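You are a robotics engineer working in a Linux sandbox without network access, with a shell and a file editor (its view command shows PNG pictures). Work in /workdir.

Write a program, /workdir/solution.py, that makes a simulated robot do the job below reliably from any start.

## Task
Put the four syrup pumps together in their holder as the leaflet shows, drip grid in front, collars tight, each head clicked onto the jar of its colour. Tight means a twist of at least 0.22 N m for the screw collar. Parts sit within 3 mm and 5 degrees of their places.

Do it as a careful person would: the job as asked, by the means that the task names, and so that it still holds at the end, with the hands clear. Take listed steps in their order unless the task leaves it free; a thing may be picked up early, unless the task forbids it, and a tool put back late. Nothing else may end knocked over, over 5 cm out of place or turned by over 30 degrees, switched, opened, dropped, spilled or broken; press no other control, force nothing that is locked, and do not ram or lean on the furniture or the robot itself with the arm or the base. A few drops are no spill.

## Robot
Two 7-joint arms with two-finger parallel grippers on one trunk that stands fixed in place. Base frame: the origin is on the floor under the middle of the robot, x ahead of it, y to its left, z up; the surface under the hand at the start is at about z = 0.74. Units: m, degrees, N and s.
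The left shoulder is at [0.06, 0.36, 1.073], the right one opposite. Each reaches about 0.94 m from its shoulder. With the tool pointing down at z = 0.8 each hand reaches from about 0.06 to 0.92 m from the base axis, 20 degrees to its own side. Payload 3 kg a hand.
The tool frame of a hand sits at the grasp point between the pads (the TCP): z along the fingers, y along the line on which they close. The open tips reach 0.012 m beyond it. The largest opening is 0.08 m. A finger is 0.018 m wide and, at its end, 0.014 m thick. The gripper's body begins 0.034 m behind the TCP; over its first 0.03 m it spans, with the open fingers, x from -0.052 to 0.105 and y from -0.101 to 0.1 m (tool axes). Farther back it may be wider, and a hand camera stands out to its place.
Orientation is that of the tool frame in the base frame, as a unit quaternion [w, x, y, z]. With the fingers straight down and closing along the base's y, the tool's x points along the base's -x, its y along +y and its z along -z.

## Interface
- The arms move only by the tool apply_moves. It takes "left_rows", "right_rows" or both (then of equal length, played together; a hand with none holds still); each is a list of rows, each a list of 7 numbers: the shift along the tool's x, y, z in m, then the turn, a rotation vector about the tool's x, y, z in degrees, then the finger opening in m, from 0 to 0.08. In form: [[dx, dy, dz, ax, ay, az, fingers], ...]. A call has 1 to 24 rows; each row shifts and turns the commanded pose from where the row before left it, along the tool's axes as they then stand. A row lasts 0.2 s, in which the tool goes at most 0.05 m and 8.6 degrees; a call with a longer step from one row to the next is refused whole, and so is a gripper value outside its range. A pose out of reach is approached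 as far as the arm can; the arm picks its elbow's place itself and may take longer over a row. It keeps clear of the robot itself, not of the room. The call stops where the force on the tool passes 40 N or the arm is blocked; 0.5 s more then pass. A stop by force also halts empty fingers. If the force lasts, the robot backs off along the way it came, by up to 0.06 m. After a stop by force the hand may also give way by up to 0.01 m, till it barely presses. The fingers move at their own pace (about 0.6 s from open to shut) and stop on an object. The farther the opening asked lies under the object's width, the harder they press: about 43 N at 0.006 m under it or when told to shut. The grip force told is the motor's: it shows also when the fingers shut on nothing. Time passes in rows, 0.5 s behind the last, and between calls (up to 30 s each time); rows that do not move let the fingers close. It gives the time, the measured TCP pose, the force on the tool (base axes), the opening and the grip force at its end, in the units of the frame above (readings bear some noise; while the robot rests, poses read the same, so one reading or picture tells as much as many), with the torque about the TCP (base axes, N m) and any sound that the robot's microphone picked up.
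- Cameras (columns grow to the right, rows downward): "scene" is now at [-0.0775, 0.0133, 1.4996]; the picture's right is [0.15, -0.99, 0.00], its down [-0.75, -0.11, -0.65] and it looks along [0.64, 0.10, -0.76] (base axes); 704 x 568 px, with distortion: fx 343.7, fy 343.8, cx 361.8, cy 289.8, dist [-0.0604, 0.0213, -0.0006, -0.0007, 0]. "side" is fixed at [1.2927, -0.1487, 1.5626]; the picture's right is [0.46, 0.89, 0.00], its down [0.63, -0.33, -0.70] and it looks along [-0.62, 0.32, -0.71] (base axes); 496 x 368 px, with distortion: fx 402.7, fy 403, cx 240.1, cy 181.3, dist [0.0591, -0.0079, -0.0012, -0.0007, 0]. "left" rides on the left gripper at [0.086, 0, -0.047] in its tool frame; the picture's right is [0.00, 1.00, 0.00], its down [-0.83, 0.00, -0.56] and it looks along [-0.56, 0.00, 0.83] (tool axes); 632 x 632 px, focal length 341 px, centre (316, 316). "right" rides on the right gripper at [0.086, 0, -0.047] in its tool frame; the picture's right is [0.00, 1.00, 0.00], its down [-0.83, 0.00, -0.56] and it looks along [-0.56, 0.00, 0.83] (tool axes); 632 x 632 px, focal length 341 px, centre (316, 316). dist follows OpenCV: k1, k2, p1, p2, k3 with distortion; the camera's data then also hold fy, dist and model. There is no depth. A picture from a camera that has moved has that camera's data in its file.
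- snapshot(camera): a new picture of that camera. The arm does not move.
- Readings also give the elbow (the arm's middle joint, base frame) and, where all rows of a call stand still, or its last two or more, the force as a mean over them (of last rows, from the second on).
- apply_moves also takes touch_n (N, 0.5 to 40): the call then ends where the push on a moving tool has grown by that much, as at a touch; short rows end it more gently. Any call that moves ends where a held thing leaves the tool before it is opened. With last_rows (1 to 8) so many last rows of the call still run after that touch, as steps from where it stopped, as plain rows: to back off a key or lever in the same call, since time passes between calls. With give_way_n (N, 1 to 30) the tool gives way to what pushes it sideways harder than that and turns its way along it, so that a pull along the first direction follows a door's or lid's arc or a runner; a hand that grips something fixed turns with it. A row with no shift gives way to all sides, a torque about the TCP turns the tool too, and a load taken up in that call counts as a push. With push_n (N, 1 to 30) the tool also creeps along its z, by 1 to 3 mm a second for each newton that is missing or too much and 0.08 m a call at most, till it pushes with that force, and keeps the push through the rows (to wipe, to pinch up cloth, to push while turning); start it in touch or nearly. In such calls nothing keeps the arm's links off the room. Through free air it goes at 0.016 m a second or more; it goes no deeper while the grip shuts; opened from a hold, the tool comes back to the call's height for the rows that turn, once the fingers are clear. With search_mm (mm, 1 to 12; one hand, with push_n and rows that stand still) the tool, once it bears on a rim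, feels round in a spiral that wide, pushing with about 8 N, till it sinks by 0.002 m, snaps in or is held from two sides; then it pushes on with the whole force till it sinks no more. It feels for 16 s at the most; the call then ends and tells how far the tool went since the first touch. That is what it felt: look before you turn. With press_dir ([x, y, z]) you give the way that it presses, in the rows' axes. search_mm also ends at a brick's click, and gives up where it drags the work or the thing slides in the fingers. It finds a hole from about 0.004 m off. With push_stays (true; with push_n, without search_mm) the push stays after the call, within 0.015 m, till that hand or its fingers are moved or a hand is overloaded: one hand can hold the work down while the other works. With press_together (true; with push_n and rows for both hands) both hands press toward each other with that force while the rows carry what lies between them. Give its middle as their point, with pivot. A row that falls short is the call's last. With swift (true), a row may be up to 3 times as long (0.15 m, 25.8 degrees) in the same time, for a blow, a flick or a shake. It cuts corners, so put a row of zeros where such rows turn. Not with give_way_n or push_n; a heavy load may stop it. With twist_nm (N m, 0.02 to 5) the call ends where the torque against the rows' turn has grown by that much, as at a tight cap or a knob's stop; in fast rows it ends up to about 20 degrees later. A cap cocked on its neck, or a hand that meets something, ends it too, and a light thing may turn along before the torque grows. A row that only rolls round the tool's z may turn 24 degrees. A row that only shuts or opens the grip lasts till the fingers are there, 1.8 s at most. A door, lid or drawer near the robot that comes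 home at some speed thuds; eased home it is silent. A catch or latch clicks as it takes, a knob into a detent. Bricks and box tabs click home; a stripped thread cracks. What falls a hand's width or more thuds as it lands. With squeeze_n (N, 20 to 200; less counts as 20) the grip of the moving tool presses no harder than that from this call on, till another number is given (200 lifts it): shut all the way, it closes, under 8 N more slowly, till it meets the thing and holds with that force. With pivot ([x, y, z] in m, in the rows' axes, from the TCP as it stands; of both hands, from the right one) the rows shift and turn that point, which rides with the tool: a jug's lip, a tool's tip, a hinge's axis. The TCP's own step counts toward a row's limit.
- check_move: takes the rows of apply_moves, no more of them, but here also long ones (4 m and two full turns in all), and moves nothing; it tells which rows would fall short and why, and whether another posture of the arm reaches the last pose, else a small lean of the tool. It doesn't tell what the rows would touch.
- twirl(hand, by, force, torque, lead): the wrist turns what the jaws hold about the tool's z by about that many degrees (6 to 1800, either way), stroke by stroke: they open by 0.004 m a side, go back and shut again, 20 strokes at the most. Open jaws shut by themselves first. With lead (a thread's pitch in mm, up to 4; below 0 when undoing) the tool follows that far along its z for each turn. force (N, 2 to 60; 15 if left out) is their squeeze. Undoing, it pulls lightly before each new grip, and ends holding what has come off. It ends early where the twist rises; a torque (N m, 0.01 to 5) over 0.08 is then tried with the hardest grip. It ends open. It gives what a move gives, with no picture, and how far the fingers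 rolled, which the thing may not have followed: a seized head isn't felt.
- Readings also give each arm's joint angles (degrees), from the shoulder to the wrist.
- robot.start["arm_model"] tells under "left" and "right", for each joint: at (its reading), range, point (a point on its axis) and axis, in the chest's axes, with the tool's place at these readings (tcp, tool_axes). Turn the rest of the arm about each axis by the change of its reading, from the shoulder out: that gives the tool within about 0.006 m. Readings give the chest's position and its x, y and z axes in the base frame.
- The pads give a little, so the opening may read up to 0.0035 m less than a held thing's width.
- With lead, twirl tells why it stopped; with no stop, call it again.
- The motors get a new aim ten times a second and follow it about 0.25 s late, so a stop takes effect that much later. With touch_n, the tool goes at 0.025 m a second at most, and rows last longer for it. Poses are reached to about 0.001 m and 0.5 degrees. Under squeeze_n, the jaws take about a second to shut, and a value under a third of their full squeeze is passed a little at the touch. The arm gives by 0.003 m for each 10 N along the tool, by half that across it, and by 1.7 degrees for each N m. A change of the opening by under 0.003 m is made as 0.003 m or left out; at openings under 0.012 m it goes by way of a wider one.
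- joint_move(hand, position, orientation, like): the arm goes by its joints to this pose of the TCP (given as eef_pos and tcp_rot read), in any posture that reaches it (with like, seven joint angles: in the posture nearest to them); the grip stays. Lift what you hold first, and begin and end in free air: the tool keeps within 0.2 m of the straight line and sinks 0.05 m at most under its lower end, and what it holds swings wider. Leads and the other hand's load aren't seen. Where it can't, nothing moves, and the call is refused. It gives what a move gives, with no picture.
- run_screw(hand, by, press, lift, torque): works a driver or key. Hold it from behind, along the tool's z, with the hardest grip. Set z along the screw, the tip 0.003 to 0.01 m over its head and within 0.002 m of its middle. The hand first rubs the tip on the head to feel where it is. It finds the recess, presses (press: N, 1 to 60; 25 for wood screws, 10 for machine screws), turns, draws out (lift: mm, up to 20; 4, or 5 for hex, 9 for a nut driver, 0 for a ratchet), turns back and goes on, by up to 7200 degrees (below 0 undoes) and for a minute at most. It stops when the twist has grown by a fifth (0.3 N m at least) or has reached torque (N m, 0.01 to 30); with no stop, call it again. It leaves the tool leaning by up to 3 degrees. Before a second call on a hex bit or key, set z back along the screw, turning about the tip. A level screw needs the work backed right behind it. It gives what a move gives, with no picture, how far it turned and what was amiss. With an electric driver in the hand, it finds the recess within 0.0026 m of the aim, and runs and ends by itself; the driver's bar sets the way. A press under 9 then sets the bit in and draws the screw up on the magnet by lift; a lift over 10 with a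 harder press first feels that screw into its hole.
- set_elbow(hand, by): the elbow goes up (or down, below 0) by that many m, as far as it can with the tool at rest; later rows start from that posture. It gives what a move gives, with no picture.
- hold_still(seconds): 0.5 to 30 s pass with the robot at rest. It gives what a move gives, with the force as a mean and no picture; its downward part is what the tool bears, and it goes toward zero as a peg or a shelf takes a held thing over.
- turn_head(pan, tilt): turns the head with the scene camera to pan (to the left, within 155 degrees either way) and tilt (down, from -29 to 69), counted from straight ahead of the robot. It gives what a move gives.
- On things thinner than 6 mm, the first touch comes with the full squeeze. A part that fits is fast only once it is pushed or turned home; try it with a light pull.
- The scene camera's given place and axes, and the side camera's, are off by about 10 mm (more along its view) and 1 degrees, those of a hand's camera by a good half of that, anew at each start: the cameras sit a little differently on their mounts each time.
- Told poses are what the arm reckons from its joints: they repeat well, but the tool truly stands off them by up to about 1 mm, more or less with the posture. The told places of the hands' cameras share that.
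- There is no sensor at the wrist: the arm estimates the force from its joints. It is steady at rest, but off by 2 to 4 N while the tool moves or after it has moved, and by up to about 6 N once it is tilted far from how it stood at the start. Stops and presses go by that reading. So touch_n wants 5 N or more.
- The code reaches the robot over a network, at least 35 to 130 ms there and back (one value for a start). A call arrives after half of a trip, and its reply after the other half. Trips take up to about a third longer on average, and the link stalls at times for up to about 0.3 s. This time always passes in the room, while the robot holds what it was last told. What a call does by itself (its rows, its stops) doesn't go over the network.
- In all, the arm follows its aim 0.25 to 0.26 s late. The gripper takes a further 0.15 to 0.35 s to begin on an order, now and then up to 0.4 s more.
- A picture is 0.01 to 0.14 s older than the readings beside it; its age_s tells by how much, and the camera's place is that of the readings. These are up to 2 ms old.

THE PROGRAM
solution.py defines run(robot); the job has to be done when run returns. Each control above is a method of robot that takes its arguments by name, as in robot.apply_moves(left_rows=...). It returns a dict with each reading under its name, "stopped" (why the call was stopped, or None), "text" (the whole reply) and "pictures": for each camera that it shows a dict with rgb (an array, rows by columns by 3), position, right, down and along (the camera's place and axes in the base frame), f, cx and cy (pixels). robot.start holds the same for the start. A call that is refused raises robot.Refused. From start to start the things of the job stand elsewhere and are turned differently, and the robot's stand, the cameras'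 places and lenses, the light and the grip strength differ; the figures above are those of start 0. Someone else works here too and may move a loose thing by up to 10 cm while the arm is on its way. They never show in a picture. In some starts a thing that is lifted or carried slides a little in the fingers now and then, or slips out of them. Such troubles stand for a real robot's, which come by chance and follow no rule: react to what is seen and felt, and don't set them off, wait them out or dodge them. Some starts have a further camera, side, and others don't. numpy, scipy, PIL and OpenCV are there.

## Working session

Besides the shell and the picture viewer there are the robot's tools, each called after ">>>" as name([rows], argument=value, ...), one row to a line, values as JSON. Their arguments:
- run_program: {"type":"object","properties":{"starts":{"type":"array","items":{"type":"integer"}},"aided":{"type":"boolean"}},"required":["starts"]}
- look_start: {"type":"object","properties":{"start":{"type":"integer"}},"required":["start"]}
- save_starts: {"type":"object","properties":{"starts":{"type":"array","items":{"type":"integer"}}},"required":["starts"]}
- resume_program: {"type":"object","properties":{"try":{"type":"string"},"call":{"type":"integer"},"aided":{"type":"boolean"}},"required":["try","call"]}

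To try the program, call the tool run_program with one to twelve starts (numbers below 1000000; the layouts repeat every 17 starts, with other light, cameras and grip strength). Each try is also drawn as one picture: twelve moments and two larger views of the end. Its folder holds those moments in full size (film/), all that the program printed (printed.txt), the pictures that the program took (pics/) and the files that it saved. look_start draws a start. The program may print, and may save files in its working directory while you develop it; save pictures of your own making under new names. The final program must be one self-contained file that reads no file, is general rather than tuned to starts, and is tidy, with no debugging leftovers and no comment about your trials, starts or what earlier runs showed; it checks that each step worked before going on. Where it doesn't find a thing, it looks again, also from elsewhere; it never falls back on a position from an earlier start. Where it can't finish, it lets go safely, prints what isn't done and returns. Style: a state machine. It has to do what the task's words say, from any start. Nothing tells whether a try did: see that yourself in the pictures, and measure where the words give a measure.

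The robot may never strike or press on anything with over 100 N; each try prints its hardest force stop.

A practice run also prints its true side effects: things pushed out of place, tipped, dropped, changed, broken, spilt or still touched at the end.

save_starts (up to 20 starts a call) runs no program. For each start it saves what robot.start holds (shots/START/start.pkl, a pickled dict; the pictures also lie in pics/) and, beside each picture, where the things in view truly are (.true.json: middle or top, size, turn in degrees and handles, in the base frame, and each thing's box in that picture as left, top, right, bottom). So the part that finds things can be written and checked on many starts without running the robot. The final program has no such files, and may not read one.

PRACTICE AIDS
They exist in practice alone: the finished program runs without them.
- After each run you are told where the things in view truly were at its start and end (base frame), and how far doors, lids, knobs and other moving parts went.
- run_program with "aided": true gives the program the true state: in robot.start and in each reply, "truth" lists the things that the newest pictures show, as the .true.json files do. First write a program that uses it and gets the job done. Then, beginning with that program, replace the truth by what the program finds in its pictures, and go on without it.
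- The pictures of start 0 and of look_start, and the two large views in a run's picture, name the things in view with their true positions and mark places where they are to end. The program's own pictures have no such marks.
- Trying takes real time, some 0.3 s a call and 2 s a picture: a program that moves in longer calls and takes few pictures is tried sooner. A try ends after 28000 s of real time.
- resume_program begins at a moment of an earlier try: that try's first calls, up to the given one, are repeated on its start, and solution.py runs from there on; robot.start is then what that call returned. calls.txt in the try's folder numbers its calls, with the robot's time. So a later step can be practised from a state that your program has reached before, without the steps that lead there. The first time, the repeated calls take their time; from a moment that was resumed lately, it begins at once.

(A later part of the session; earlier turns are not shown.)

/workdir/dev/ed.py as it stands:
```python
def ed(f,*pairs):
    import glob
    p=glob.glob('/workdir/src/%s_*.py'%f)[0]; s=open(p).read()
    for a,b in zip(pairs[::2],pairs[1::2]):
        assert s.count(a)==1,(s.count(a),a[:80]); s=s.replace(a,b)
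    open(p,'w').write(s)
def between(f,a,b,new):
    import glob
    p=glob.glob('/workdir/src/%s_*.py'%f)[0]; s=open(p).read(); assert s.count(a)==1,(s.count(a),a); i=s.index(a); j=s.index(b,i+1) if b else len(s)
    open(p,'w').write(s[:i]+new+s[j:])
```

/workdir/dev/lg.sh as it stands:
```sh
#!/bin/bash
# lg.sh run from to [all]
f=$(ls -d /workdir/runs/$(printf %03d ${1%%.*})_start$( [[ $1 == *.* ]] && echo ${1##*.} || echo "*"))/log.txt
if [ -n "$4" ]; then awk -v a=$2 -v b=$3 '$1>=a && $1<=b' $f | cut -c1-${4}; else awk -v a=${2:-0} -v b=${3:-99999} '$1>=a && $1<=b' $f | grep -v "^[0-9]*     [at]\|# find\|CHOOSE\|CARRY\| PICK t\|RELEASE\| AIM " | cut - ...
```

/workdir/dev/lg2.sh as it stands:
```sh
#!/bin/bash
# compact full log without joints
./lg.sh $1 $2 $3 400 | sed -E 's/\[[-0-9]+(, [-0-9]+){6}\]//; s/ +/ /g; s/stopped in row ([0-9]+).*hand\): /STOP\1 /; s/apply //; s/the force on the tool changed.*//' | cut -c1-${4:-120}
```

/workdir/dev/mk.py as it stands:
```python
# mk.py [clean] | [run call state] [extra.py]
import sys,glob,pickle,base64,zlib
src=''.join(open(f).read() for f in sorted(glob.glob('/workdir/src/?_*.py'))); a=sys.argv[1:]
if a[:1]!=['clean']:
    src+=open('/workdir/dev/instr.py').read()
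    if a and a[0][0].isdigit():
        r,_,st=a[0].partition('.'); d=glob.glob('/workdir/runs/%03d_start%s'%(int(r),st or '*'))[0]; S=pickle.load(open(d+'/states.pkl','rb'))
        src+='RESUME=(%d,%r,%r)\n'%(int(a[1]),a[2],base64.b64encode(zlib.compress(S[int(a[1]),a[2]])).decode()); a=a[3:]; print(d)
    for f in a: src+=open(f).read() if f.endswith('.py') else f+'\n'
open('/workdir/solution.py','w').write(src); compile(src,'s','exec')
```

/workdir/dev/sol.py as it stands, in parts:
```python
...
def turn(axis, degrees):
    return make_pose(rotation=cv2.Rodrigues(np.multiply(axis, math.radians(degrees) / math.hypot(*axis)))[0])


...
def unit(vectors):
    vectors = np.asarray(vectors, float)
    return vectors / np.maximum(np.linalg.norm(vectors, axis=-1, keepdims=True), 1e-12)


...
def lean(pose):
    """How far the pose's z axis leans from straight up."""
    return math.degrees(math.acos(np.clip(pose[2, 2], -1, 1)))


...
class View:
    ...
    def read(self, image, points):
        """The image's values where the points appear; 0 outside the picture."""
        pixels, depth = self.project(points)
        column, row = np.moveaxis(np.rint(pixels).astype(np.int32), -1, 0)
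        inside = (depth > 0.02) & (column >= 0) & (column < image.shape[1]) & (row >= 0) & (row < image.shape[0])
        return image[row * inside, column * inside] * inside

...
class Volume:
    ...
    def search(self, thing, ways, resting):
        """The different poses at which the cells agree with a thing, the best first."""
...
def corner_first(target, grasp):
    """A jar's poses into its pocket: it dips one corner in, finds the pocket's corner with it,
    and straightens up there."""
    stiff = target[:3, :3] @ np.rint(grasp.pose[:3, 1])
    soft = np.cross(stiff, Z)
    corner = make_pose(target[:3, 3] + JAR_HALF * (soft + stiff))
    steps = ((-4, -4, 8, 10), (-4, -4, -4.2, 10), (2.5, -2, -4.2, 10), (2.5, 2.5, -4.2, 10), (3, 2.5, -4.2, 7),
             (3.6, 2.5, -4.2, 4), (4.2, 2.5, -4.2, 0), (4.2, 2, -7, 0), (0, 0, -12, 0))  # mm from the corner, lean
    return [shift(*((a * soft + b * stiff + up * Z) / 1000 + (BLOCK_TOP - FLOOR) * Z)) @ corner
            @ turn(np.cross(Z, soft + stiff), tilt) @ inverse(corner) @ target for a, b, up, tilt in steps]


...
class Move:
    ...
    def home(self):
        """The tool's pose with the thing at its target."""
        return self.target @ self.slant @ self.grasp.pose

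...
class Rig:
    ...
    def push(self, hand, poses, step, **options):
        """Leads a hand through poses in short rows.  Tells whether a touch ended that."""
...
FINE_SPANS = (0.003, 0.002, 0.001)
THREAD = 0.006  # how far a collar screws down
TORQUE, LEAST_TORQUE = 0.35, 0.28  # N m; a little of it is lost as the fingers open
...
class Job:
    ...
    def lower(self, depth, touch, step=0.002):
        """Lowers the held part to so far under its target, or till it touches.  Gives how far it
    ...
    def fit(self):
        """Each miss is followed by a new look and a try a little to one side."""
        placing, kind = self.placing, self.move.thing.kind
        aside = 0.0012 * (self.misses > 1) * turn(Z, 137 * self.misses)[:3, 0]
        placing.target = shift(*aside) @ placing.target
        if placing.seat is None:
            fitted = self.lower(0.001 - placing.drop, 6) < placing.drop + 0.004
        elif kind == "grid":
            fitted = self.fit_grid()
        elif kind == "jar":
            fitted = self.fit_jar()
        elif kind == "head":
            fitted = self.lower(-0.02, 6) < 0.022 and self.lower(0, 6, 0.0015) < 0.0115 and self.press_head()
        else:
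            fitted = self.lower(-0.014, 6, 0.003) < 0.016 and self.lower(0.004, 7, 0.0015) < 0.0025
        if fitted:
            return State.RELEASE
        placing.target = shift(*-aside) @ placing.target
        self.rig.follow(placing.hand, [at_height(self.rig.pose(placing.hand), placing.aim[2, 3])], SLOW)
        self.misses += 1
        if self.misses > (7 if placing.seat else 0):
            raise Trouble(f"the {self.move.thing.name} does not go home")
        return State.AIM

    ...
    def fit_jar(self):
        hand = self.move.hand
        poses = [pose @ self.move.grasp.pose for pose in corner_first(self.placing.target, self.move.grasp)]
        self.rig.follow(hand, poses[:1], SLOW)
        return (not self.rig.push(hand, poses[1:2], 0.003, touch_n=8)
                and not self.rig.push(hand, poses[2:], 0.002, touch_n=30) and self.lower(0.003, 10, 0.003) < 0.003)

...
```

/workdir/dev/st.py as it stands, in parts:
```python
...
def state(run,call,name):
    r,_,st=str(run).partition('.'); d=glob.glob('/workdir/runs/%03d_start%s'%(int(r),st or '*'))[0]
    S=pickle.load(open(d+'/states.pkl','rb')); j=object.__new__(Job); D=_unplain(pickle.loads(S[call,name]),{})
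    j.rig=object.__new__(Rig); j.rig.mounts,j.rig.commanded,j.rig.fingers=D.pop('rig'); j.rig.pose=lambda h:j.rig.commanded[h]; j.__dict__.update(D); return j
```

>>> run_program(starts=[49,37,20,32,15,54])

```text
start 49: the program ran to its end; ended at 1181 s after 687 calls; force stops 4, the hardest at 63 N; side effects: sirope jar strawberry is still touched; picture: runs/041_start49/film.png
truly, at the start (base frame, m): drip grid middle [0.802, 0.003, 0.75], turned -91.0 degrees; strawberry syrup jar middle [0.811, 0.271, 0.792], turned -109.0 degrees; pump body middle [0.464, -0.035, 0.752], turned 44.0 degrees; pineapple syrup jar middle [0.724, 0.264, 0.792], turned -101.0 degrees; pump body middle [0.882, -0.318, 0.752], turned -17.0 degrees; mint syrup jar middle [0.893, 0.372, 0.792], turned -66.0 degrees; pump body middle [0.609, -0.364, 0.753], turned 114.0 degrees; grape syrup jar middle [0.725, 0.35, 0.792], turned -92.0 degrees; pump body middle [0.808, -0.52, 0.758], turned 58.0 degrees; screw collar middle [0.566, -0.238, 0.749], turned -155.0 degrees; red pump head middle [0.553, 0.312, 0.754], turned -103.0 degrees; screw collar middle [0.537, -0.316, 0.749], turned -110.0 degrees; yellow pump head middle [0.717, 0.453, 0.754], turned 76.0 degrees; screw collar middle [0.614, -0.477, 0.749], turned 93.0 degrees; green pump head middle [0.519, 0.167, 0.754], turned -101.0 degrees; screw collar middle [0.751, -0.467, 0.749], turned -87.0 degrees
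truly, at the end (base frame, m): drip grid middle [0.802, 0.003, 0.75], turned -91.0 degrees; strawberry syrup jar middle [0.704, 0.135, 0.844], turned -91.0 degrees; pump body middle [0.464, -0.035, 0.752], turned 44.0 degrees; pineapple syrup jar middle [0.724, 0.264, 0.792], turned -101.0 degrees; pump body middle [0.882, -0.318, 0.752], turned -17.0 degrees; mint syrup jar middle [0.893, 0.372, 0.792], turned -66.0 degrees; pump body middle [0.609, -0.364, 0.753], turned 114.0 degrees; grape syrup jar middle [0.725, 0.35, 0.792], turned -92.0 degrees; pump body middle [0.808, -0.52, 0.758], turned 58.0 degrees; screw collar middle [0.566, -0.238, 0.749], turned -155.0 degrees; red pump head middle [0.553, 0.312, 0.754], turned -103.0 degrees; screw collar middle [0.537, -0.316, 0.749], turned -110.0 degrees; yellow pump head middle [0.717, 0.453, 0.754], turned 76.0 degrees; screw collar middle [0.614, -0.477, 0.749], turned 93.0 degrees; green pump head middle [0.519, 0.167, 0.754], turned -101.0 degrees; screw collar middle [0.751, -0.467, 0.749], turned -87.0 degrees
Not done: red jar not fitted, yellow jar not fitted, green jar not fitted, purple jar not fitted, grid not fitted, body not fitted, body not fitted, body not fitted, body not fitted, collar not fitted, collar not fitted, collar not fitted, collar not fitted, red head not fitted, yellow head not fitted, green head not fitted, purple head not fitted
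calls 687 t 1181 real 1715 cpu 40

start 37: the program ran to its end; ended at 1194 s after 691 calls; force stops 1, the hardest at 40 N; side effects: sirope jar pineapple is still touched; picture: runs/041_start37/film.png
truly, at the start (base frame, m): drip grid middle [0.752, 0.075, 0.75], turned -92.0 degrees; strawberry syrup jar middle [0.823, 0.34, 0.792], turned 54.0 degrees; pump body middle [0.67, -0.096, 0.777], turned 31.0 degrees; pineapple syrup jar middle [0.719, 0.305, 0.792], turned -111.0 degrees; pump body middle [0.508, -0.482, 0.752], turned 70.0 degrees; mint syrup jar middle [0.784, 0.471, 0.792], turned -104.0 degrees; pump body middle [0.917, -0.235, 0.752], turned -114.0 degrees; grape syrup jar middle [0.702, 0.434, 0.792], turned -92.0 degrees; pump body middle [0.587, 0.058, 0.756], turned 8.0 degrees; screw collar middle [0.506, -0.184, 0.749], turned -61.0 degrees; red pump head middle [0.541, 0.362, 0.754], turned -94.0 degrees; screw collar middle [0.529, -0.257, 0.749], turned 171.0 degrees; yellow pump head middle [0.665, 0.542, 0.754], turned 137.0 degrees; screw collar middle [0.578, -0.391, 0.749], turned 130.0 degrees; green pump head middle [0.451, 0.242, 0.754], turned -68.0 degrees; screw collar middle [0.766, -0.374, 0.749], turned -82.0 degrees
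truly, at the end (base frame, m): drip grid middle [0.752, 0.075, 0.75], turned -92.0 degrees; strawberry syrup jar middle [0.823, 0.34, 0.792], turned 54.0 degrees; pump body middle [0.67, -0.096, 0.777], turned 31.0 degrees; pineapple syrup jar middle [0.656, 0.093, 0.844], turned -90.0 degrees; pump body middle [0.508, -0.482, 0.752], turned 70.0 degrees; mint syrup jar middle [0.784, 0.471, 0.792], turned -104.0 degrees; pump body middle [0.917, -0.235, 0.752], turned -114.0 degrees; grape syrup jar middle [0.702, 0.434, 0.792], turned -92.0 degrees; pump body middle [0.587, 0.058, 0.757], turned 8.0 degrees; screw collar middle [0.506, -0.184, 0.749], turned -61.0 degrees; red pump head middle [0.541, 0.362, 0.754], turned -94.0 degrees; screw collar middle [0.529, -0.257, 0.749], turned 171.0 degrees; yellow pump head middle [0.665, 0.542, 0.754], turned 137.0 degrees; screw collar middle [0.578, -0.391, 0.749], turned 130.0 degrees; green pump head middle [0.451, 0.242, 0.754], turned -68.0 degrees; screw collar middle [0.766, -0.374, 0.749], turned -82.0 degrees
Not done: red jar not fitted, yellow jar not fitted, green jar not fitted, purple jar not fitted, grid not fitted, body not fitted, body not fitted, body not fitted, body not fitted, collar not fitted, collar not fitted, collar not fitted, collar not fitted, red head not fitted, yellow head not fitted, green head not fitted, purple head not fitted
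calls 691 t 1194 real 1618 cpu 46

start 20: the program ran to its end; ended at 1236 s after 695 calls; force stops 0; side effects: sirope jar pineapple is still touched; picture: runs/041_start20/film.png
truly, at the start (base frame, m): drip grid middle [0.752, 0.075, 0.75], turned -92.0 degrees; strawberry syrup jar middle [0.823, 0.34, 0.792], turned 54.0 degrees; pump body middle [0.67, -0.096, 0.777], turned 31.0 degrees; pineapple syrup jar middle [0.719, 0.305, 0.792], turned -111.0 degrees; pump body middle [0.508, -0.482, 0.752], turned 70.0 degrees; mint syrup jar middle [0.784, 0.471, 0.792], turned -104.0 degrees; pump body middle [0.917, -0.235, 0.752], turned -114.0 degrees; grape syrup jar middle [0.702, 0.434, 0.792], turned -92.0 degrees; pump body middle [0.587, 0.058, 0.756], turned 8.0 degrees; screw collar middle [0.506, -0.184, 0.749], turned -61.0 degrees; red pump head middle [0.541, 0.362, 0.754], turned -94.0 degrees; screw collar middle [0.529, -0.257, 0.749], turned 171.0 degrees; yellow pump head middle [0.665, 0.542, 0.754], turned 137.0 degrees; screw collar middle [0.578, -0.391, 0.749], turned 130.0 degrees; green pump head middle [0.451, 0.242, 0.754], turned -68.0 degrees; screw collar middle [0.766, -0.374, 0.749], turned -82.0 degrees
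truly, at the end (base frame, m): drip grid middle [0.752, 0.075, 0.75], turned -92.0 degrees; strawberry syrup jar middle [0.823, 0.34, 0.792], turned 54.0 degrees; pump body middle [0.67, -0.096, 0.777], turned 31.0 degrees; pineapple syrup jar middle [0.656, 0.096, 0.845], turned -90.0 degrees; pump body middle [0.508, -0.482, 0.752], turned 70.0 degrees; mint syrup jar middle [0.784, 0.471, 0.792], turned -104.0 degrees; pump body middle [0.917, -0.235, 0.752], turned -114.0 degrees; grape syrup jar middle [0.702, 0.434, 0.792], turned -92.0 degrees; pump body middle [0.587, 0.058, 0.757], turned 8.0 degrees; screw collar middle [0.506, -0.184, 0.749], turned -61.0 degrees; red pump head middle [0.541, 0.362, 0.754], turned -94.0 degrees; screw collar middle [0.529, -0.257, 0.749], turned 171.0 degrees; yellow pump head middle [0.665, 0.542, 0.754], turned 137.0 degrees; screw collar middle [0.578, -0.391, 0.749], turned 130.0 degrees; green pump head middle [0.451, 0.242, 0.754], turned -68.0 degrees; screw collar middle [0.766, -0.374, 0.749], turned -82.0 degrees
Not done: red jar not fitted, yellow jar not fitted, green jar not fitted, purple jar not fitted, grid not fitted, body not fitted, body not fitted, body not fitted, body not fitted, collar not fitted, collar not fitted, collar not fitted, collar not fitted, red head not fitted, yellow head not fitted, green head not fitted, purple head not fitted
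calls 695 t 1236 real 1576 cpu 42

start 32: the program ran to its end; ended at 958 s after 548 calls; force stops 2, the hardest at 40 N; side effects: none; picture: runs/041_start32/film.png
truly, at the start (base frame, m): drip grid middle [0.802, 0.003, 0.75], turned -91.0 degrees; strawberry syrup jar middle [0.811, 0.271, 0.792], turned -109.0 degrees; pump body middle [0.464, -0.035, 0.752], turned 44.0 degrees; pineapple syrup jar middle [0.724, 0.264, 0.792], turned -101.0 degrees; pump body middle [0.882, -0.318, 0.752], turned -17.0 degrees; mint syrup jar middle [0.893, 0.372, 0.792], turned -66.0 degrees; pump body middle [0.609, -0.364, 0.753], turned 114.0 degrees; grape syrup jar middle [0.725, 0.35, 0.792], turned -92.0 degrees; pump body middle [0.808, -0.52, 0.758], turned 58.0 degrees; screw collar middle [0.566, -0.238, 0.749], turned -155.0 degrees; red pump head middle [0.553, 0.312, 0.754], turned -103.0 degrees; screw collar middle [0.537, -0.316, 0.749], turned -110.0 degrees; yellow pump head middle [0.717, 0.453, 0.754], turned 76.0 degrees; screw collar middle [0.614, -0.477, 0.749], turned 93.0 degrees; green pump head middle [0.519, 0.167, 0.754], turned -101.0 degrees; screw collar middle [0.751, -0.467, 0.749], turned -87.0 degrees
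truly, at the end (base frame, m): drip grid middle [0.802, 0.003, 0.75], turned -91.0 degrees; strawberry syrup jar middle [0.706, 0.134, 0.796], turned -90.0 degrees; pump body middle [0.464, -0.035, 0.752], turned 44.0 degrees; pineapple syrup jar middle [0.724, 0.264, 0.792], turned -101.0 degrees; pump body middle [0.882, -0.318, 0.752], turned -17.0 degrees; mint syrup jar middle [0.893, 0.372, 0.792], turned -66.0 degrees; pump body middle [0.609, -0.364, 0.753], turned 114.0 degrees; grape syrup jar middle [0.725, 0.35, 0.792], turned -92.0 degrees; pump body middle [0.808, -0.52, 0.758], turned 58.0 degrees; screw collar middle [0.566, -0.238, 0.749], turned -155.0 degrees; red pump head middle [0.553, 0.312, 0.754], turned -103.0 degrees; screw collar middle [0.537, -0.316, 0.749], turned -110.0 degrees; yellow pump head middle [0.717, 0.453, 0.754], turned 76.0 degrees; screw collar middle [0.614, -0.477, 0.749], turned 93.0 degrees; green pump head middle [0.519, 0.167, 0.754], turned -101.0 degrees; screw collar middle [0.751, -0.467, 0.749], turned -87.0 degrees
Not done: red jar not fitted, yellow jar not fitted, green jar not fitted, purple jar not fitted, grid not fitted, body not fitted, body not fitted, body not fitted, body not fitted, collar not fitted, collar not fitted, collar not fitted, collar not fitted, red head not fitted, yellow head not fitted, green head not fitted, purple head not fitted
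calls 548 t 958 real 1276 cpu 42

start 15: the program ran to its end; ended at 1209 s after 689 calls; force stops 0; side effects: sirope jar strawberry is still touched; picture: runs/041_start15/film.png
truly, at the start (base frame, m): drip grid middle [0.802, 0.003, 0.75], turned -91.0 degrees; strawberry syrup jar middle [0.811, 0.271, 0.792], turned -109.0 degrees; pump body middle [0.464, -0.035, 0.752], turned 44.0 degrees; pineapple syrup jar middle [0.724, 0.264, 0.792], turned -101.0 degrees; pump body middle [0.882, -0.318, 0.752], turned -17.0 degrees; mint syrup jar middle [0.893, 0.372, 0.792], turned -66.0 degrees; pump body middle [0.609, -0.364, 0.753], turned 114.0 degrees; grape syrup jar middle [0.725, 0.35, 0.792], turned -92.0 degrees; pump body middle [0.808, -0.52, 0.758], turned 58.0 degrees; screw collar middle [0.566, -0.238, 0.749], turned -155.0 degrees; red pump head middle [0.553, 0.312, 0.754], turned -103.0 degrees; screw collar middle [0.537, -0.316, 0.749], turned -110.0 degrees; yellow pump head middle [0.717, 0.453, 0.754], turned 76.0 degrees; screw collar middle [0.614, -0.477, 0.749], turned 93.0 degrees; green pump head middle [0.519, 0.167, 0.754], turned -101.0 degrees; screw collar middle [0.751, -0.467, 0.749], turned -87.0 degrees
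truly, at the end (base frame, m): drip grid middle [0.802, 0.003, 0.75], turned -91.0 degrees; strawberry syrup jar middle [0.704, 0.134, 0.843], turned -90.0 degrees; pump body middle [0.464, -0.035, 0.752], turned 44.0 degrees; pineapple syrup jar middle [0.724, 0.264, 0.792], turned -101.0 degrees; pump body middle [0.882, -0.318, 0.752], turned -17.0 degrees; mint syrup jar middle [0.893, 0.372, 0.792], turned -66.0 degrees; pump body middle [0.609, -0.364, 0.753], turned 114.0 degrees; grape syrup jar middle [0.725, 0.35, 0.792], turned -92.0 degrees; pump body middle [0.808, -0.52, 0.758], turned 58.0 degrees; screw collar middle [0.566, -0.238, 0.749], turned -155.0 degrees; red pump head middle [0.553, 0.312, 0.754], turned -103.0 degrees; screw collar middle [0.537, -0.316, 0.749], turned -110.0 degrees; yellow pump head middle [0.717, 0.453, 0.754], turned 76.0 degrees; screw collar middle [0.614, -0.477, 0.749], turned 93.0 degrees; green pump head middle [0.519, 0.167, 0.754], turned -101.0 degrees; screw collar middle [0.751, -0.467, 0.749], turned -87.0 degrees
Not done: red jar not fitted, yellow jar not fitted, green jar not fitted, purple jar not fitted, grid not fitted, body not fitted, body not fitted, body not fitted, body not fitted, collar not fitted, collar not fitted, collar not fitted, collar not fitted, red head not fitted, yellow head not fitted, green head not fitted, purple head not fitted
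calls 689 t 1209 real 1600 cpu 42

start 54: the program ran to its end; ended at 1098 s after 650 calls; force stops 0; side effects: none; picture: runs/041_start54/film.png
truly, at the start (base frame, m): drip grid middle [0.752, 0.076, 0.75], turned -92.0 degrees; strawberry syrup jar middle [0.823, 0.34, 0.792], turned 54.0 degrees; pump body middle [0.67, -0.096, 0.777], turned 31.0 degrees; pineapple syrup jar middle [0.719, 0.306, 0.792], turned -111.0 degrees; pump body middle [0.508, -0.482, 0.752], turned 70.0 degrees; mint syrup jar middle [0.784, 0.471, 0.792], turned -104.0 degrees; pump body middle [0.917, -0.234, 0.752], turned -114.0 degrees; grape syrup jar middle [0.702, 0.435, 0.792], turned -92.0 degrees; pump body middle [0.587, 0.058, 0.756], turned 9.0 degrees; screw collar middle [0.506, -0.184, 0.749], turned -61.0 degrees; red pump head middle [0.541, 0.362, 0.754], turned -94.0 degrees; screw collar middle [0.529, -0.256, 0.749], turned 171.0 degrees; yellow pump head middle [0.665, 0.542, 0.754], turned 137.0 degrees; screw collar middle [0.579, -0.391, 0.749], turned 130.0 degrees; green pump head middle [0.451, 0.242, 0.754], turned -68.0 degrees; screw collar middle [0.766, -0.374, 0.749], turned -82.0 degrees
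truly, at the end (base frame, m): drip grid middle [0.752, 0.076, 0.75], turned -92.0 degrees; strawberry syrup jar middle [0.823, 0.34, 0.792], turned 54.0 degrees; pump body middle [0.67, -0.096, 0.777], turned 31.0 degrees; pineapple syrup jar middle [0.655, 0.094, 0.796], turned -90.0 degrees; pump body middle [0.508, -0.482, 0.752], turned 70.0 degrees; mint syrup jar middle [0.784, 0.471, 0.792], turned -104.0 degrees; pump body middle [0.917, -0.234, 0.752], turned -114.0 degrees; grape syrup jar middle [0.702, 0.435, 0.792], turned -92.0 degrees; pump body middle [0.587, 0.058, 0.757], turned 8.0 degrees; screw collar middle [0.506, -0.184, 0.749], turned -61.0 degrees; red pump head middle [0.541, 0.362, 0.754], turned -94.0 degrees; screw collar middle [0.529, -0.256, 0.749], turned 171.0 degrees; yellow pump head middle [0.665, 0.542, 0.754], turned 137.0 degrees; screw collar middle [0.579, -0.391, 0.749], turned 130.0 degrees; green pump head middle [0.451, 0.242, 0.754], turned -68.0 degrees; screw collar middle [0.766, -0.374, 0.749], turned -82.0 degrees
Not done: red jar not fitted, yellow jar not fitted, green jar not fitted, purple jar not fitted, grid not fitted, body not fitted, body not fitted, body not fitted, body not fitted, collar not fitted, collar not fitted, collar not fitted, collar not fitted, red head not fitted, yellow head not fitted, green head not fitted, purple head not fitted
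calls 650 t 1098 real 1431 cpu 47
```

```bash
cd /workdir/runs; grep -h TRIAL 041_*/log.txt | awk '{print $3,$4}' | sort | uniq -c; grep -H "TRIAL.*MISS\|SPIKE\|END" 041_*/log.txt | cut -c10-130
```

```text
      7 v0 MISS
    177 v0 ok
      3 v3 MISS
    180 v3 ok
15/log.txt:59 TRIAL v0 MISS [-0.2 -0.5  0.3]
15/log.txt:456 TRIAL v0 MISS [-0.1 -0.   0.2]
32/log.txt:59 TRIAL v0 MISS [-0.1 -0.6  0.2]
32/log.txt:95 TRIAL v0 MISS [-0.1 -0.   0.2] SPIKE40@13 touch13[-1.6, -1.3, -0.5]
32/log.txt:291 TRIAL v0 MISS [ 0.  -0.2 -0.1] SPIKE40@14 touch14[-2.0, -2.4, -2.2]
32/log.txt:487 TRIAL v0 MISS [0.4 0.5 0.1] early
32/log.txt:548 END the hand was stopped: stopped in row 6 (left hand): the held thing left the tool; the commanded pose i
37/log.txt:478 TRIAL v0 MISS [-0.1  0.1  0.4] SPIKE40@14 touch14[-1.6, 5.4, -4.3]
49/log.txt:168 TRIAL v3 MISS [-0.3  0.2  0.5] SPIKE63@15 touch15[-1.8, -0.7, -2.2]
49/log.txt:315 TRIAL v0 ok [ 0.6  0.3 -0.7] SPIKE40@8
49/log.txt:565 TRIAL v3 ok [-0.2 -0.2 -0.3] SPIKE40@7
49/log.txt:644 TRIAL v3 MISS [-0.3 -0.   0.5] SPIKE40@14 touch14[-2.9, 0.0, -1.6]
54/log.txt:389 TRIAL v3 MISS [-0.5 -0.   0.2]
54/log.txt:650 END the hand was stopped: stopped in row 7 (left hand): the held thing left the tool; the commanded pose i
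```

```bash
cd /workdir/dev; python - <<'E'
from ed import *
ed('e','''    steps = ((-4, -4, 8, 10), (-4, -4, -4.2, 10), (2.5, -2, -4.2, 10), (2.5, 2.5, -4.2, 10), (3, 2.5, -4.2, 7),
             (3.6, 2.5, -4.2, 4), (4.2, 2.5, -4.2, 0), (4.2, 2, -7, 0), (0, 0, -12, 0))  # mm from the corner, lean
''','''    steps = ((-4, -4, 8, 10), (-4, -4, -4.2, 10), (2.5, -2, -4.2, 10), (2.5, 2.5, -4.2, 10), (2.5, 2.5, -9.5, 10),
             (2, 2, -11, 0), (0, 0, -14, 0))  # mm from the corner, lean
''','''finds the pocket's corner with it,
    and straightens up there."""''','''finds the pocket's corner with it,
    slides down there and straightens up."""''')
ed('g','''not self.rig.push(hand, poses[2:], 0.002, touch_n=30) and self.lower(0.003, 10, 0.003) < 0.003)''','''not self.rig.push(hand, poses[2:], 0.002, touch_n=20) and self.lower(-0.001, 10, 0.003) < 0.004)''')
E
cd ../runs; for d in 033_* 039_*; do echo -n "$d: "; awk '/ FIT t.*collar/{n++} / RELEASE t.*collar| RECOVER t.*collar/{printf "%d%s ",n,($2=="RECOVER"?"x":""); n=0}' $d/log.txt; echo -n " | body "; awk '/ FIT t.*body/{n++} / RELEASE t.*body| RECOVER t.*body/{printf "%d%s ",n,($2=="RECOVER"?"x":""); n=0}' $d/log.txt;  echo -n " | head "; awk '/ FIT t.*head/{n++} / RELEASE t.*head| RECOVER t.*head/{printf "%d%s ",n,($2=="RECOVER"?"x":""); n=0}' $d/log.txt; echo; done
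```

```text
033_start34: 3 4 2 8x 1  | body 1 1 1 1 1 2 1  | head 1 1 1 1 
033_start35: 4 1 1 2  | body 1 1 1 0x 1 1 0x 1 1  | head 2 1 1 1 
033_start36: 1 1 1 1  | body 1 1 1 1 1 1  | head 1 1 1 1 
033_start37: 1 4 1 4  | body 1 1 1 1 1 1 1  | head 1 1 1 1 
033_start38: 4 1 1 1  | body 1 1 1 1 1  | head 1 1 1 1 
033_start39: 2 2 1 2  | body 1 1 1 1 1 1 1 1  | head 1 1 1 1 
033_start40:  | body 1 1 1 1  | head 
033_start41: 1 1 1 3 1  | body 1 1 1 1 1  | head 1 1 1 2 
033_start42: 1 1 1 2  | body 1 1 1 2 1 1 1 1  | head 1 1 1 1 
033_start43: 0x 1 1 1 1  | body 1 1 1 1 1 1 1 1  | head 1 1 1 1 
039_start44:  | body 1  | head 
039_start45: 0x 1 8x 1 3 8  | body 1 1 1 1 1 1 1 1  | head 1 1 1 1 0x 
039_start46: 1 1 1 1  | body 1 1 1 1 1  | head 1 1 1 1 
039_start47: 1 1 1 1  | body 1 1 1 1 1 1  | head 1 1 1 1 
039_start48: 1 8x 1 1 1  | body 1 1 1 1 1 1  | head 1 1 1 1 
039_start49: 1 1 1 1  | body 1 1 1 1 1 0x 0x 1  | head 1 1 1 1 
039_start50: 1 4 1 1  | body 1 1 1 1 1  | head 1 1 1 1 1 
039_start51: 1 1 3 1  | body 1 1 1 1 1 1 1  | head 1 1 1 1 
039_start52: 0x 2 1 1 1  | body 1 1 1 1 1 1 1  | head 1 1 1 1 
039_start53: 2 1 2 1  | body 1 1 1 1 1 1  | head 1 1 1 1 
039_start54: 1 1 1 1  | body 1 1 1 1 1 1 1  | head 1 1 1 1 
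039_start55: 2 1 1 1  | body 1 1 1 1 1  | head 1 1 1 1 
```

```bash
cd /workdir/dev; ./lg.sh 39.45 | grep -n "TROUBLE" | cut -c1-140; ./lg.sh 39.48 | grep "TROUBLE" | cut -c1-140; c=$(./lg.sh 39.48 | grep "TROUBLE" | head -1 | cut -d' ' -f1); ./lg2.sh 39.48 $((c-62)) $c 110 | grep "T6\|T7\|# aim\|FIT" | head -40; ./lg2.sh 39.48 $((c+40)) $((c+66)) 110 | grep "T6\|T7\|# aim\|FIT"
```

```text
47:386 !!! TROUBLE the fingers do not hold the collar
74:526 !!! TROUBLE the collar does not go home
133:871 !!! TROUBLE the yellow head does not click
454 !!! TROUBLE the collar does not go home
406 # aim body q0.96 n52 [1.1 1.1 0. ] [0. 0. 0.] 
406 FIT t829 left collar
407 l 20 T6 [0.6461, -0.0039, 0.8787] [-1.1, -2.3, 1.5] 0.042 
408 l 14 T7 [0.6471, -0.0049, 0.8739] [-2.3, -1.0, 0.8] 0.042 STOP9 
412 # aim body q0.96 n52 [1.7 0.6 0. ] [0. 0. 0.] 
415 # aim body q0.98 n50 [1.7 0.6 0. ] [0. 0. 0.] 
415 FIT t842 left collar
416 l 19 T6 [0.6471, -0.0051, 0.8778] [-1.4, -2.4, 2.3] 0.042 
417 l 13 T7 [0.6469, -0.0046, 0.8717] [-3.3, -1.1, 2.8] 0.042 STOP9 
421 # aim body q0.95 n51 [1.8 0.6 0. ] [0. 0. 0.] 
421 FIT t853 left collar
422 l 19 T6 [0.6475, -0.0057, 0.8781] [-2.4, -1.8, 0.7] 0.042 
423 l 13 T7 [0.6477, -0.0056, 0.8742] [-2.4, 0.1, 1.9] 0.042 STOP8 
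427 # aim body q0.95 n52 [1.5 0.6 0. ] [0. 0. 0.] 
427 FIT t864 left collar
428 l 20 T6 [0.6481, -0.0036, 0.8791] [-2.8, -0.3, 1.3] 0.042 
429 l 14 T7 [0.6479, -0.004, 0.8739] [-1.8, -0.4, 1.5] 0.042 STOP9 
433 # aim body q0.97 n50 [1.7 0.4 0. ] [0. 0. 0.] 
433 FIT t875 left collar
434 l 20 T6 [0.644, -0.0048, 0.8792] [-0.6, -2.1, 0.7] 0.042 
435 l 14 T7 [0.6464, -0.0054, 0.8715] [-2.5, -1.4, 1.7] 0.042 STOP10 
439 # aim body q0.99 n50 [1.7 0.5 0. ] [0. 0. 0.] 
439 FIT t886 left collar
440 l 19 T6 [0.6475, -0.0057, 0.8781] [-2.8, -2.1, 1.7] 0.042 
441 l 13 T7 [0.6479, -0.0048, 0.8743] [0.1, -1.3, 1.5] 0.042 STOP8 
445 # aim body q1.00 n49 [1.9 0.5 0. ] [0. 0. 0.] 
445 FIT t897 left collar
446 l 19 T6 [0.6468, -0.0032, 0.8785] [-1.3, -1.7, 1.9] 0.042 
447 l 13 T7 [0.6467, -0.0039, 0.8737] [-1.4, -1.3, 1.5] 0.042 STOP8 
451 # aim body q0.96 n50 [1.7 0.3 0. ] [0. 0. 0.] 
451 FIT t908 left collar
452 l 19 T6 [0.6461, -0.0061, 0.878] [-1.1, -1.2, 0.7] 0.042 
453 l 13 T7 [0.6476, -0.0056, 0.8712] [-0.7, -0.4, 1.7] 0.042 STOP10 
516 # aim body q0.95 n48 [-0.5 -0.7 0. ] [0. 0. 0.] 
516 FIT t1003 right collar
517 r 19 T6 [0.6473, -0.0053, 0.88] [0.0, -1.6, 2.2] 0.043 
518 r 14 T7 [0.6461, -0.0045, 0.8656] [0.3, -1.2, 3.6] 0.043 STOP13 
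```

```bash
cd /workdir/dev; cat st.py; cat > c1.py <<'E'
from st import *
import re
for d in sorted(glob.glob('/workdir/runs/039_*')+glob.glob('/workdir/runs/033_*')):
    run='%d.%s'%(int(d.split('/')[-1][:3]),d.split('start')[1]); Ls=open(d+'/log.txt').read().split('\n'); out=[]
    for i,l in enumerate(Ls):
        m=re.match(r'(\d+) FIT t\d+ (\w+) collar',l)
        if m:
            try: j=state(run,int(m[1]),'fit')
            except Exception as e: continue
            p=j['placing'] if isinstance(j,dict) else j.placing
            if not p.seat: continue
            t=[x for x in Ls[i+1:i+4] if ' T7 ' in x]
            if not t: out.append('early'); continue
            pos=np.array(eval(re.search(r'\[.*?\]',t[0])[0])); H=p.home; e=(pos-H[:3,3]); x=unit(H[:3,0]*(1,1,0)); y=np.cross(-Z,x)
            out.append('%s(%.1f,%.1f)%s'%(m[2][0],e@x*1e3,e@y*1e3,'OK|' if e[2]<0.0025 else 'h%.0f t%.0f'%(e[2]*1e3,180-lean(H))))
    if len(out)>5: print(run,*out)
E
python c1.py 2>&1 | tail -20
```

```text
from vw import *
_s=open('/workdir/dev/instr.py').read(); exec(_s[_s.index('def _unplain'):_s.index('for _s in State')])
np.set_printoptions(precision=4,suppress=True,linewidth=170)
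def state(run,call,name):
    r,_,st=str(run).partition('.'); d=glob.glob('/workdir/runs/%03d_start%s'%(int(r),st or '*'))[0]
    S=pickle.load(open(d+'/states.pkl','rb')); j=object.__new__(Job); D=_unplain(pickle.loads(S[call,name]),{})
    j.rig=object.__new__(Rig); j.rig.mounts,j.rig.commanded,j.rig.fingers=D.pop('rig'); j.rig.pose=lambda h:j.rig.commanded[h]; j.__dict__.update(D); return j
33.34 r(0.6,-0.5)h7 t0 r(0.9,-0.4)h6 t1 r(-0.2,1.4)OK| l(-0.7,0.1)h7 t2 l(-0.2,-0.6)h8 t2 l(-0.5,-1.3)h8 t2 l(-1.5,0.1)OK| l(-0.4,0.4)h7 t19 l(-0.7,-0.5)OK| l(0.1,-0.1)h7 t35 l(-0.1,-0.5)h7 t35 l(-1.1,0.7)h7 t35 early l(-1.3,-1.1)h6 t36 early early early l(0.5,0.7)OK|
33.35 r(-0.4,-0.3)h6 t1 r(-0.2,-0.1)h7 t1 r(-0.1,-1.2)h10 t2 r(-1.8,-0.4)OK| r(0.4,0.6)OK| r(-0.6,0.7)OK| r(-0.2,-0.8)h10 t10 r(-0.7,0.2)OK|
33.37 l(-0.7,0.3)OK| l(0.3,-0.6)h7 t1 l(-0.4,-0.4)h7 t1 l(0.7,-1.4)h10 t2 l(-0.8,0.3)OK| r(0.1,0.7)OK| r(-0.1,-0.2)h9 t20 r(0.0,-0.3)h9 t20 r(1.2,-0.4)h9 t19 r(-1.4,-0.3)OK|
33.38 l(0.1,-0.4)h10 t1 early l(-0.0,-1.4)h10 t2 l(-1.1,0.4)OK| r(0.1,0.7)OK| r(-1.1,0.4)OK| r(-0.2,0.4)OK|
33.39 l(-0.1,0.7)h9 t1 l(-1.3,0.6)OK| l(-0.4,0.6)h9 t0 l(-0.8,-0.2)OK| r(0.1,-0.3)OK| l(0.4,-0.4)h6 t1 l(-0.1,1.2)OK|
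33.41 l(-0.3,-0.2)OK| r(-0.1,0.0)OK| r(0.2,0.4)h10 t1 r(0.2,0.4)h9 t1 r(-1.1,-1.1)OK| r(-0.1,0.1)OK|
39.45 r(-0.5,0.3)OK| l(-0.1,-0.7)h9 t1 l(-1.0,-0.4)h9 t1 l(-0.8,-1.3)h6 t2 l(-1.2,1.2)h8 t2 l(-0.1,-1.0)h9 t3 l(-1.3,-1.0)h7 t4 l(0.6,1.2)h8 t4 l(-0.0,-1.5)h10 t11 r(-0.3,0.7)OK| r(0.8,0.6)h9 t0 r(1.0,0.9)h8 t2 r(-1.2,-0.9)OK| l(0.3,0.2)h9 t19 l(0.1,0.3)h9 t19 l(-0.8,-0.4)h8 t19 l(0.2,1.4)h9 t17 l(0.2,-0.4)h8 t17 l(-0.7,1.0)h8 t15 l(0.9,1.5)h8 t14 l(-1.9,-1.4)OK|
39.48 l(-0.0,-0.4)OK| l(0.6,0.9)h9 t1 l(-0.1,0.1)h7 t2 l(0.7,1.1)h9 t2 l(0.9,-0.5)h9 t2 l(-0.5,0.7)h7 t3 l(1.1,0.2)h10 t3 l(-0.1,-0.7)h9 t4 l(0.8,0.8)h7 t4 r(0.9,0.5)OK| l(-0.4,-0.8)OK| l(-1.0,-0.1)OK|
39.50 r(0.3,-0.7)OK| r(-0.5,0.3)h9 t1 r(-0.8,0.5)h9 t2 r(-0.5,-0.5)h9 t3 r(-2.0,-0.2)OK| r(-0.5,-0.0)OK| r(-0.2,0.1)OK|
39.51 r(-0.6,0.4)OK| l(0.7,0.0)OK| l(-0.5,-0.3)h6 t20 early l(-1.3,-1.3)OK| l(-0.1,0.7)OK|
39.53 l(0.2,-0.9)h7 t2 l(-1.3,-0.0)OK| l(0.0,-0.0)OK| r(0.1,-0.2)h6 t0 r(-0.9,0.4)OK| r(-1.0,-0.1)OK|
```

```bash
cd /workdir/dev; python - <<'E'
from ed import *
ed('g','''        aside = 0.0012 * (self.misses > 1) * turn(Z, 137 * self.misses)[:3, 0]
''','''        (farther, across), closing = TRIES[self.misses], placing.home[:3, 1] * (1, 1, 0)
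        aside = ((farther + COLLAR_LEAD * (kind == "collar")) * np.cross(closing, Z) + across * closing) / 1000
''','''        if self.misses > (7 if placing.seat else 0):''','''        if self.misses >= len(TRIES) or not placing.seat:''',
'''THREAD = 0.006''','''TRIES = ((0, 0), (1, 0), (-1.2, 0), (0.3, 1.2), (0.3, -1.2), (2, 0))  # mm away from the camera and across its view
COLLAR_LEAD = 0.7  # mm; a held collar is that much nearer to the camera than it looks
THREAD = 0.006''')
E
./lg2.sh 39.45 372 388 120; ./lg2.sh 39.45 850 872 130;  ./lg2.sh 39.45 908 925 130
```

```text
372 r 9 T6 [0.6557, 0.0966, 0.8964] [1.3, -0.4, 4.5] 0.0117 
373 r 12 T7 [0.657, 0.0957, 0.883] [1.7, -0.7, 5.7] 0.0117 
373 RELEASE t698 right body
374 r 1 [0.656, 0.0951, 0.8813] [2.2, -0.2, 2.3] 0.0357 
375 r 9 [0.6557, 0.0956, 0.9514] [1.7, -1.2, 0.1] 0.0357 
377 CHOOSE t703
377 plan PICK right collar [ 0.779 -0.401 0.764] lean0 c0.0 [ 0. 0. 24.] skew0 purple c0.8 cpu7
377 PICK t703 right collar
378 r 13 [0.7794, -0.4002, 0.8909] [0.2, 2.1, 2.8] 0.0577 
381 r 24 T8 [0.7797, -0.4001, 0.7978] [0.8, 1.3, 2.8] 0.0577 
382 r 1 T8 [0.7797, -0.4004, 0.7931] [1.7, 1.2, 3.5] 0.0577 
385 r 8 T8 [0.7791, -0.4021, 0.7645] [0.4, 0.7, 4.1] 0.0577 
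386 r 1 [0.779, -0.4021, 0.7644] [0.2, 0.8, 3.6] 0.0357 
386 !!! TROUBLE the fingers do not hold the collar
386 RECOVER t725 right collar
387 r 1 [0.779, -0.4021, 0.7644] [0.3, 0.8, 4.0] 0.0577 
388 r 15 [0.7784, -0.4021, 0.8895] [1.5, 0.7, 2.6] 0.0577 
388 SURVEY t730
850 # aim collar q0.70 n119 [0.2 0.2 0. ] [0. 0. 0.] 
850 FIT t1827 left yellow head
851 l 6 T6 [0.6592, 0.0952, 0.9217] [0.7, -0.5, -0.1] 0.032 
852 l 15 T6 [0.6599, 0.0957, 0.9114] [1.0, -1.5, -0.6] 0.032 STOP12 
853 l 10 [0.6603, 0.0955, 0.9113] [-1.8, 1.4, 18.9] 0.032 
854 l 2 [0.6606, 0.0955, 0.9113] [0.4, 0.5, 11.6] 0.032 
855 l 10 [0.6642, 0.0953, 0.9081] [6.7, 1.1, 29.5] 0.032 
856 l 2 [0.662, 0.0949, 0.9082] [4.7, -0.7, 16.8] 0.032 
856 RELEASE t1839 left yellow head
857 l 1 [0.6618, 0.0949, 0.9085] [2.5, -1.5, -0.3] 0.056 
858 l 9 [0.6593, 0.0955, 0.9698] [0.7, -1.0, -0.2] 0.056 
859 l 3 [0.6629, 0.0954, 0.9778] [1.3, -1.0, -0.3] 0.056 
861 CHOOSE t1846
861 plan CLICK left yellow head [0.654 0.095 0.92 ] lean0 c0.0 cpu0
861 CLICK t1846 left yellow head
862 l 13 [0.6593, 0.0961, 0.9836] [1.9, -1.0, 0.2] 0.0 
863 l 13 [0.6549, 0.0952, 0.9892] [1.4, 0.1, -0.2] 0.0 
864 l 14 T8 [0.6554, 0.0957, 0.9363] [1.7, -0.1, 1.0] 0.0 
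865 l 19 T6 [0.6551, 0.0949, 0.9322] [-0.1, -0.5, -0.1] 0.0 STOP11 
866 l 10 [0.6569, 0.0947, 0.9322] [-5.8, 2.5, 30.4] 0.0 
867 l 2 [0.6557, 0.0946, 0.9306] [-1.1, -0.2, 13.5] 0.0 
868 l 9 [0.6549, 0.0949, 0.9931] [1.4, -0.4, -0.8] 0.0 
869 l 3 [0.6562, 0.0952, 1.0007] [2.0, 0.2, -0.6] 0.0 
871 !!! TROUBLE the yellow head does not click
871 RECOVER t1867 left yellow head
872 l 1 [0.6562, 0.0951, 1.0007] [2.0, -0.1, -0.7] 0.0081 
912 CHOOSE t1912
912 plan CLICK left yellow head [0.654 0.095 0.92 ] lean0 c0.0 cpu0
912 CLICK t1912 left yellow head
913 r 8 [0.5796, -0.5602, 1.1296] [0.1, 1.6, 4.3] 0.08 
914 l 15 [0.6021, 0.1966, 1.0356] [0.1, 0.5, 0.1] 0.0 
915 l 15 [0.653, 0.0942, 0.9893] [1.1, 0.0, 0.2] 0.0 
916 l 14 T8 [0.6546, 0.0946, 0.9358] [1.5, -0.3, -0.2] 0.0 
917 l 19 T6 [0.6549, 0.0947, 0.9301] [0.0, -1.1, 0.3] 0.0 STOP11 
918 l 10 [0.6563, 0.0945, 0.9218] [-6.5, 5.4, 31.6] 0.0 heard: snap
919 l 2 [0.6576, 0.0943, 0.9209] [4.7, -0.8, 13.8] 0.0 
920 l 9 [0.6552, 0.0954, 0.9824] [1.0, -1.1, -1.5] 0.0 
921 l 3 [0.6585, 0.0939, 0.9914] [1.3, 0.1, -0.9] 0.0 
923 CHOOSE t1938
923 SURVEY t1938
924 l 13 [0.6198, 0.327, 1.0612] [1.7, -0.2, -0.9] 0.0 
925 l 13 [0.5807, 0.5596, 1.1306] [0.9, -1.4, -0.6] 0.0 
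```

```bash
cd /workdir/runs; for d in 033_* 039_*; do echo -n "${d#*start}: "; awk '/ FIT t.*head/{s="F"} / CLICK t/{s="C"} / RELEASE| CHOOSE| AIM/{s=""} s&&/apply . 10  \[/{f=$10; gsub(/\]/,"",f); if (f+0>9) printf "%s%d%s ",s,f,(/snap/?"*":"")} s&&/apply . 2  \[.*snap/{printf "+* "}' $d/log.txt; echo; done; cd ../dev; python vw.py 39.45 384 861 871 c
```

```text
34: +* 
35: 
36: +* 
37: 
38: 
39: +* 
40: 
41: 
42: 
43: 
44: 
45: F19 F29* C14 F19* C15 F20* C15 F18 F29 C30 C31* 
46: F20* C15 F16* C14 F17* C14 F19* C14 
47: F18* C14 F19 F31* C14 F15 F29* C15 F18* C14 
48: F18 F30* C15 F19* C15 F17 F29* C16 F18* C14 
49: F17 F29* C15 F20* C13 F20* C14 F20* C15 
50: F16* C15 F19* C14 F17* C14 F20* C14 
51: F19* C14 F19* C14 F20 F29* C13 F19 F29* C14 
52: F19* C14 F18* C15 F16* C15 F19* C14 
53: F20 F29* C13 F21* C13 F18* C16 F19 F29* C16 
54: F16* C15 F19* C16 F19* C15 F19 F31* C13 
55: F18* C16 F20* C13 F20* C15 F16* C14 
```

View /tmp/a.png

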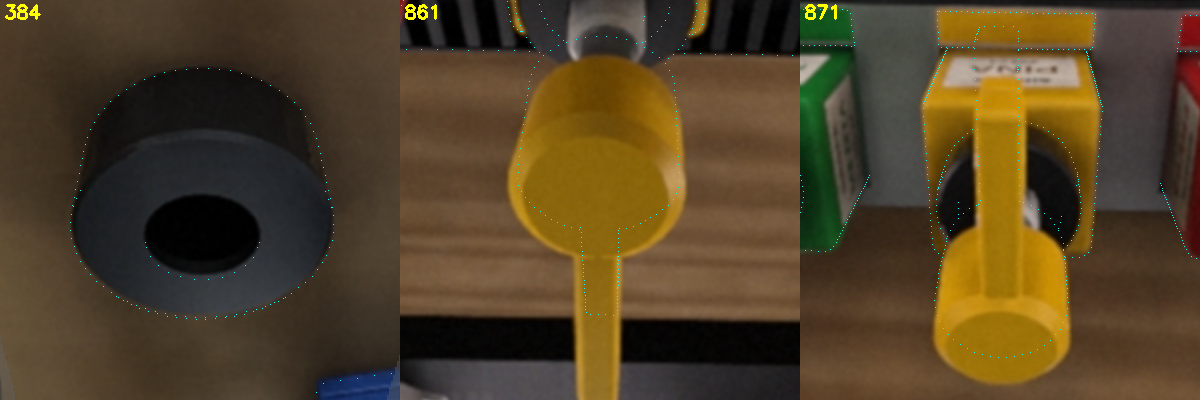

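```bash
cd /workdir/dev; ./lg.sh 39.45 388 432 200 | grep "find\|plan" | cut -c1-200; ./lg.sh 39.52 | grep -A4 TROUBLE | cut -c1-140 | head; ./lg.sh 33.43 | grep -A4 TROUBLE | cut -c1-140 | head -6; python mk.py; python smoke.py; python unused.py; awk 'length>120' ../src/*.py
```

```text
427   # find collar [(0.96, 0.72, -0.431, 0.74, 0)]
427   plan PICK right collar [ 0.72  -0.431  0.764] lean0 c0.0 [ 0.  0. 24.] skew0 purple c0.8 cpu7
367 !!! TROUBLE the collar is no longer where it was
367 RECOVER t818 right collar
369 SURVEY t822
371     joint r 0  [0.5798, -0.5599, 1.1317] [0.2, 0.0, -0.4] 0.0663 [24, -1, -45, 110, -1, 70, -21]
408   plan PICK right collar [ 0.604 -0.369  0.764] lean0 c0.0 [ 0.  0. 24.] skew0 purple c0.7 cpu6
407 !!! TROUBLE the collar is no longer where it was
407 RECOVER t798 left collar
409 SURVEY t802
448   # sits grid q0.62 n898 [ 0.5 -0.6  0. ] [0. 0. 0.] 
448   # sits body q0.89 n736 [ 0.8  0.2 -0.7] [-0.1  0.5 -0.1] 
smoke ok
37   plan PICK right body [ 0.838 -0.002  0.778] lean22 c2.1 [ 6. -0. -6.] skew0 None c2.6 cpu2

unused: []
undefined: set()
```

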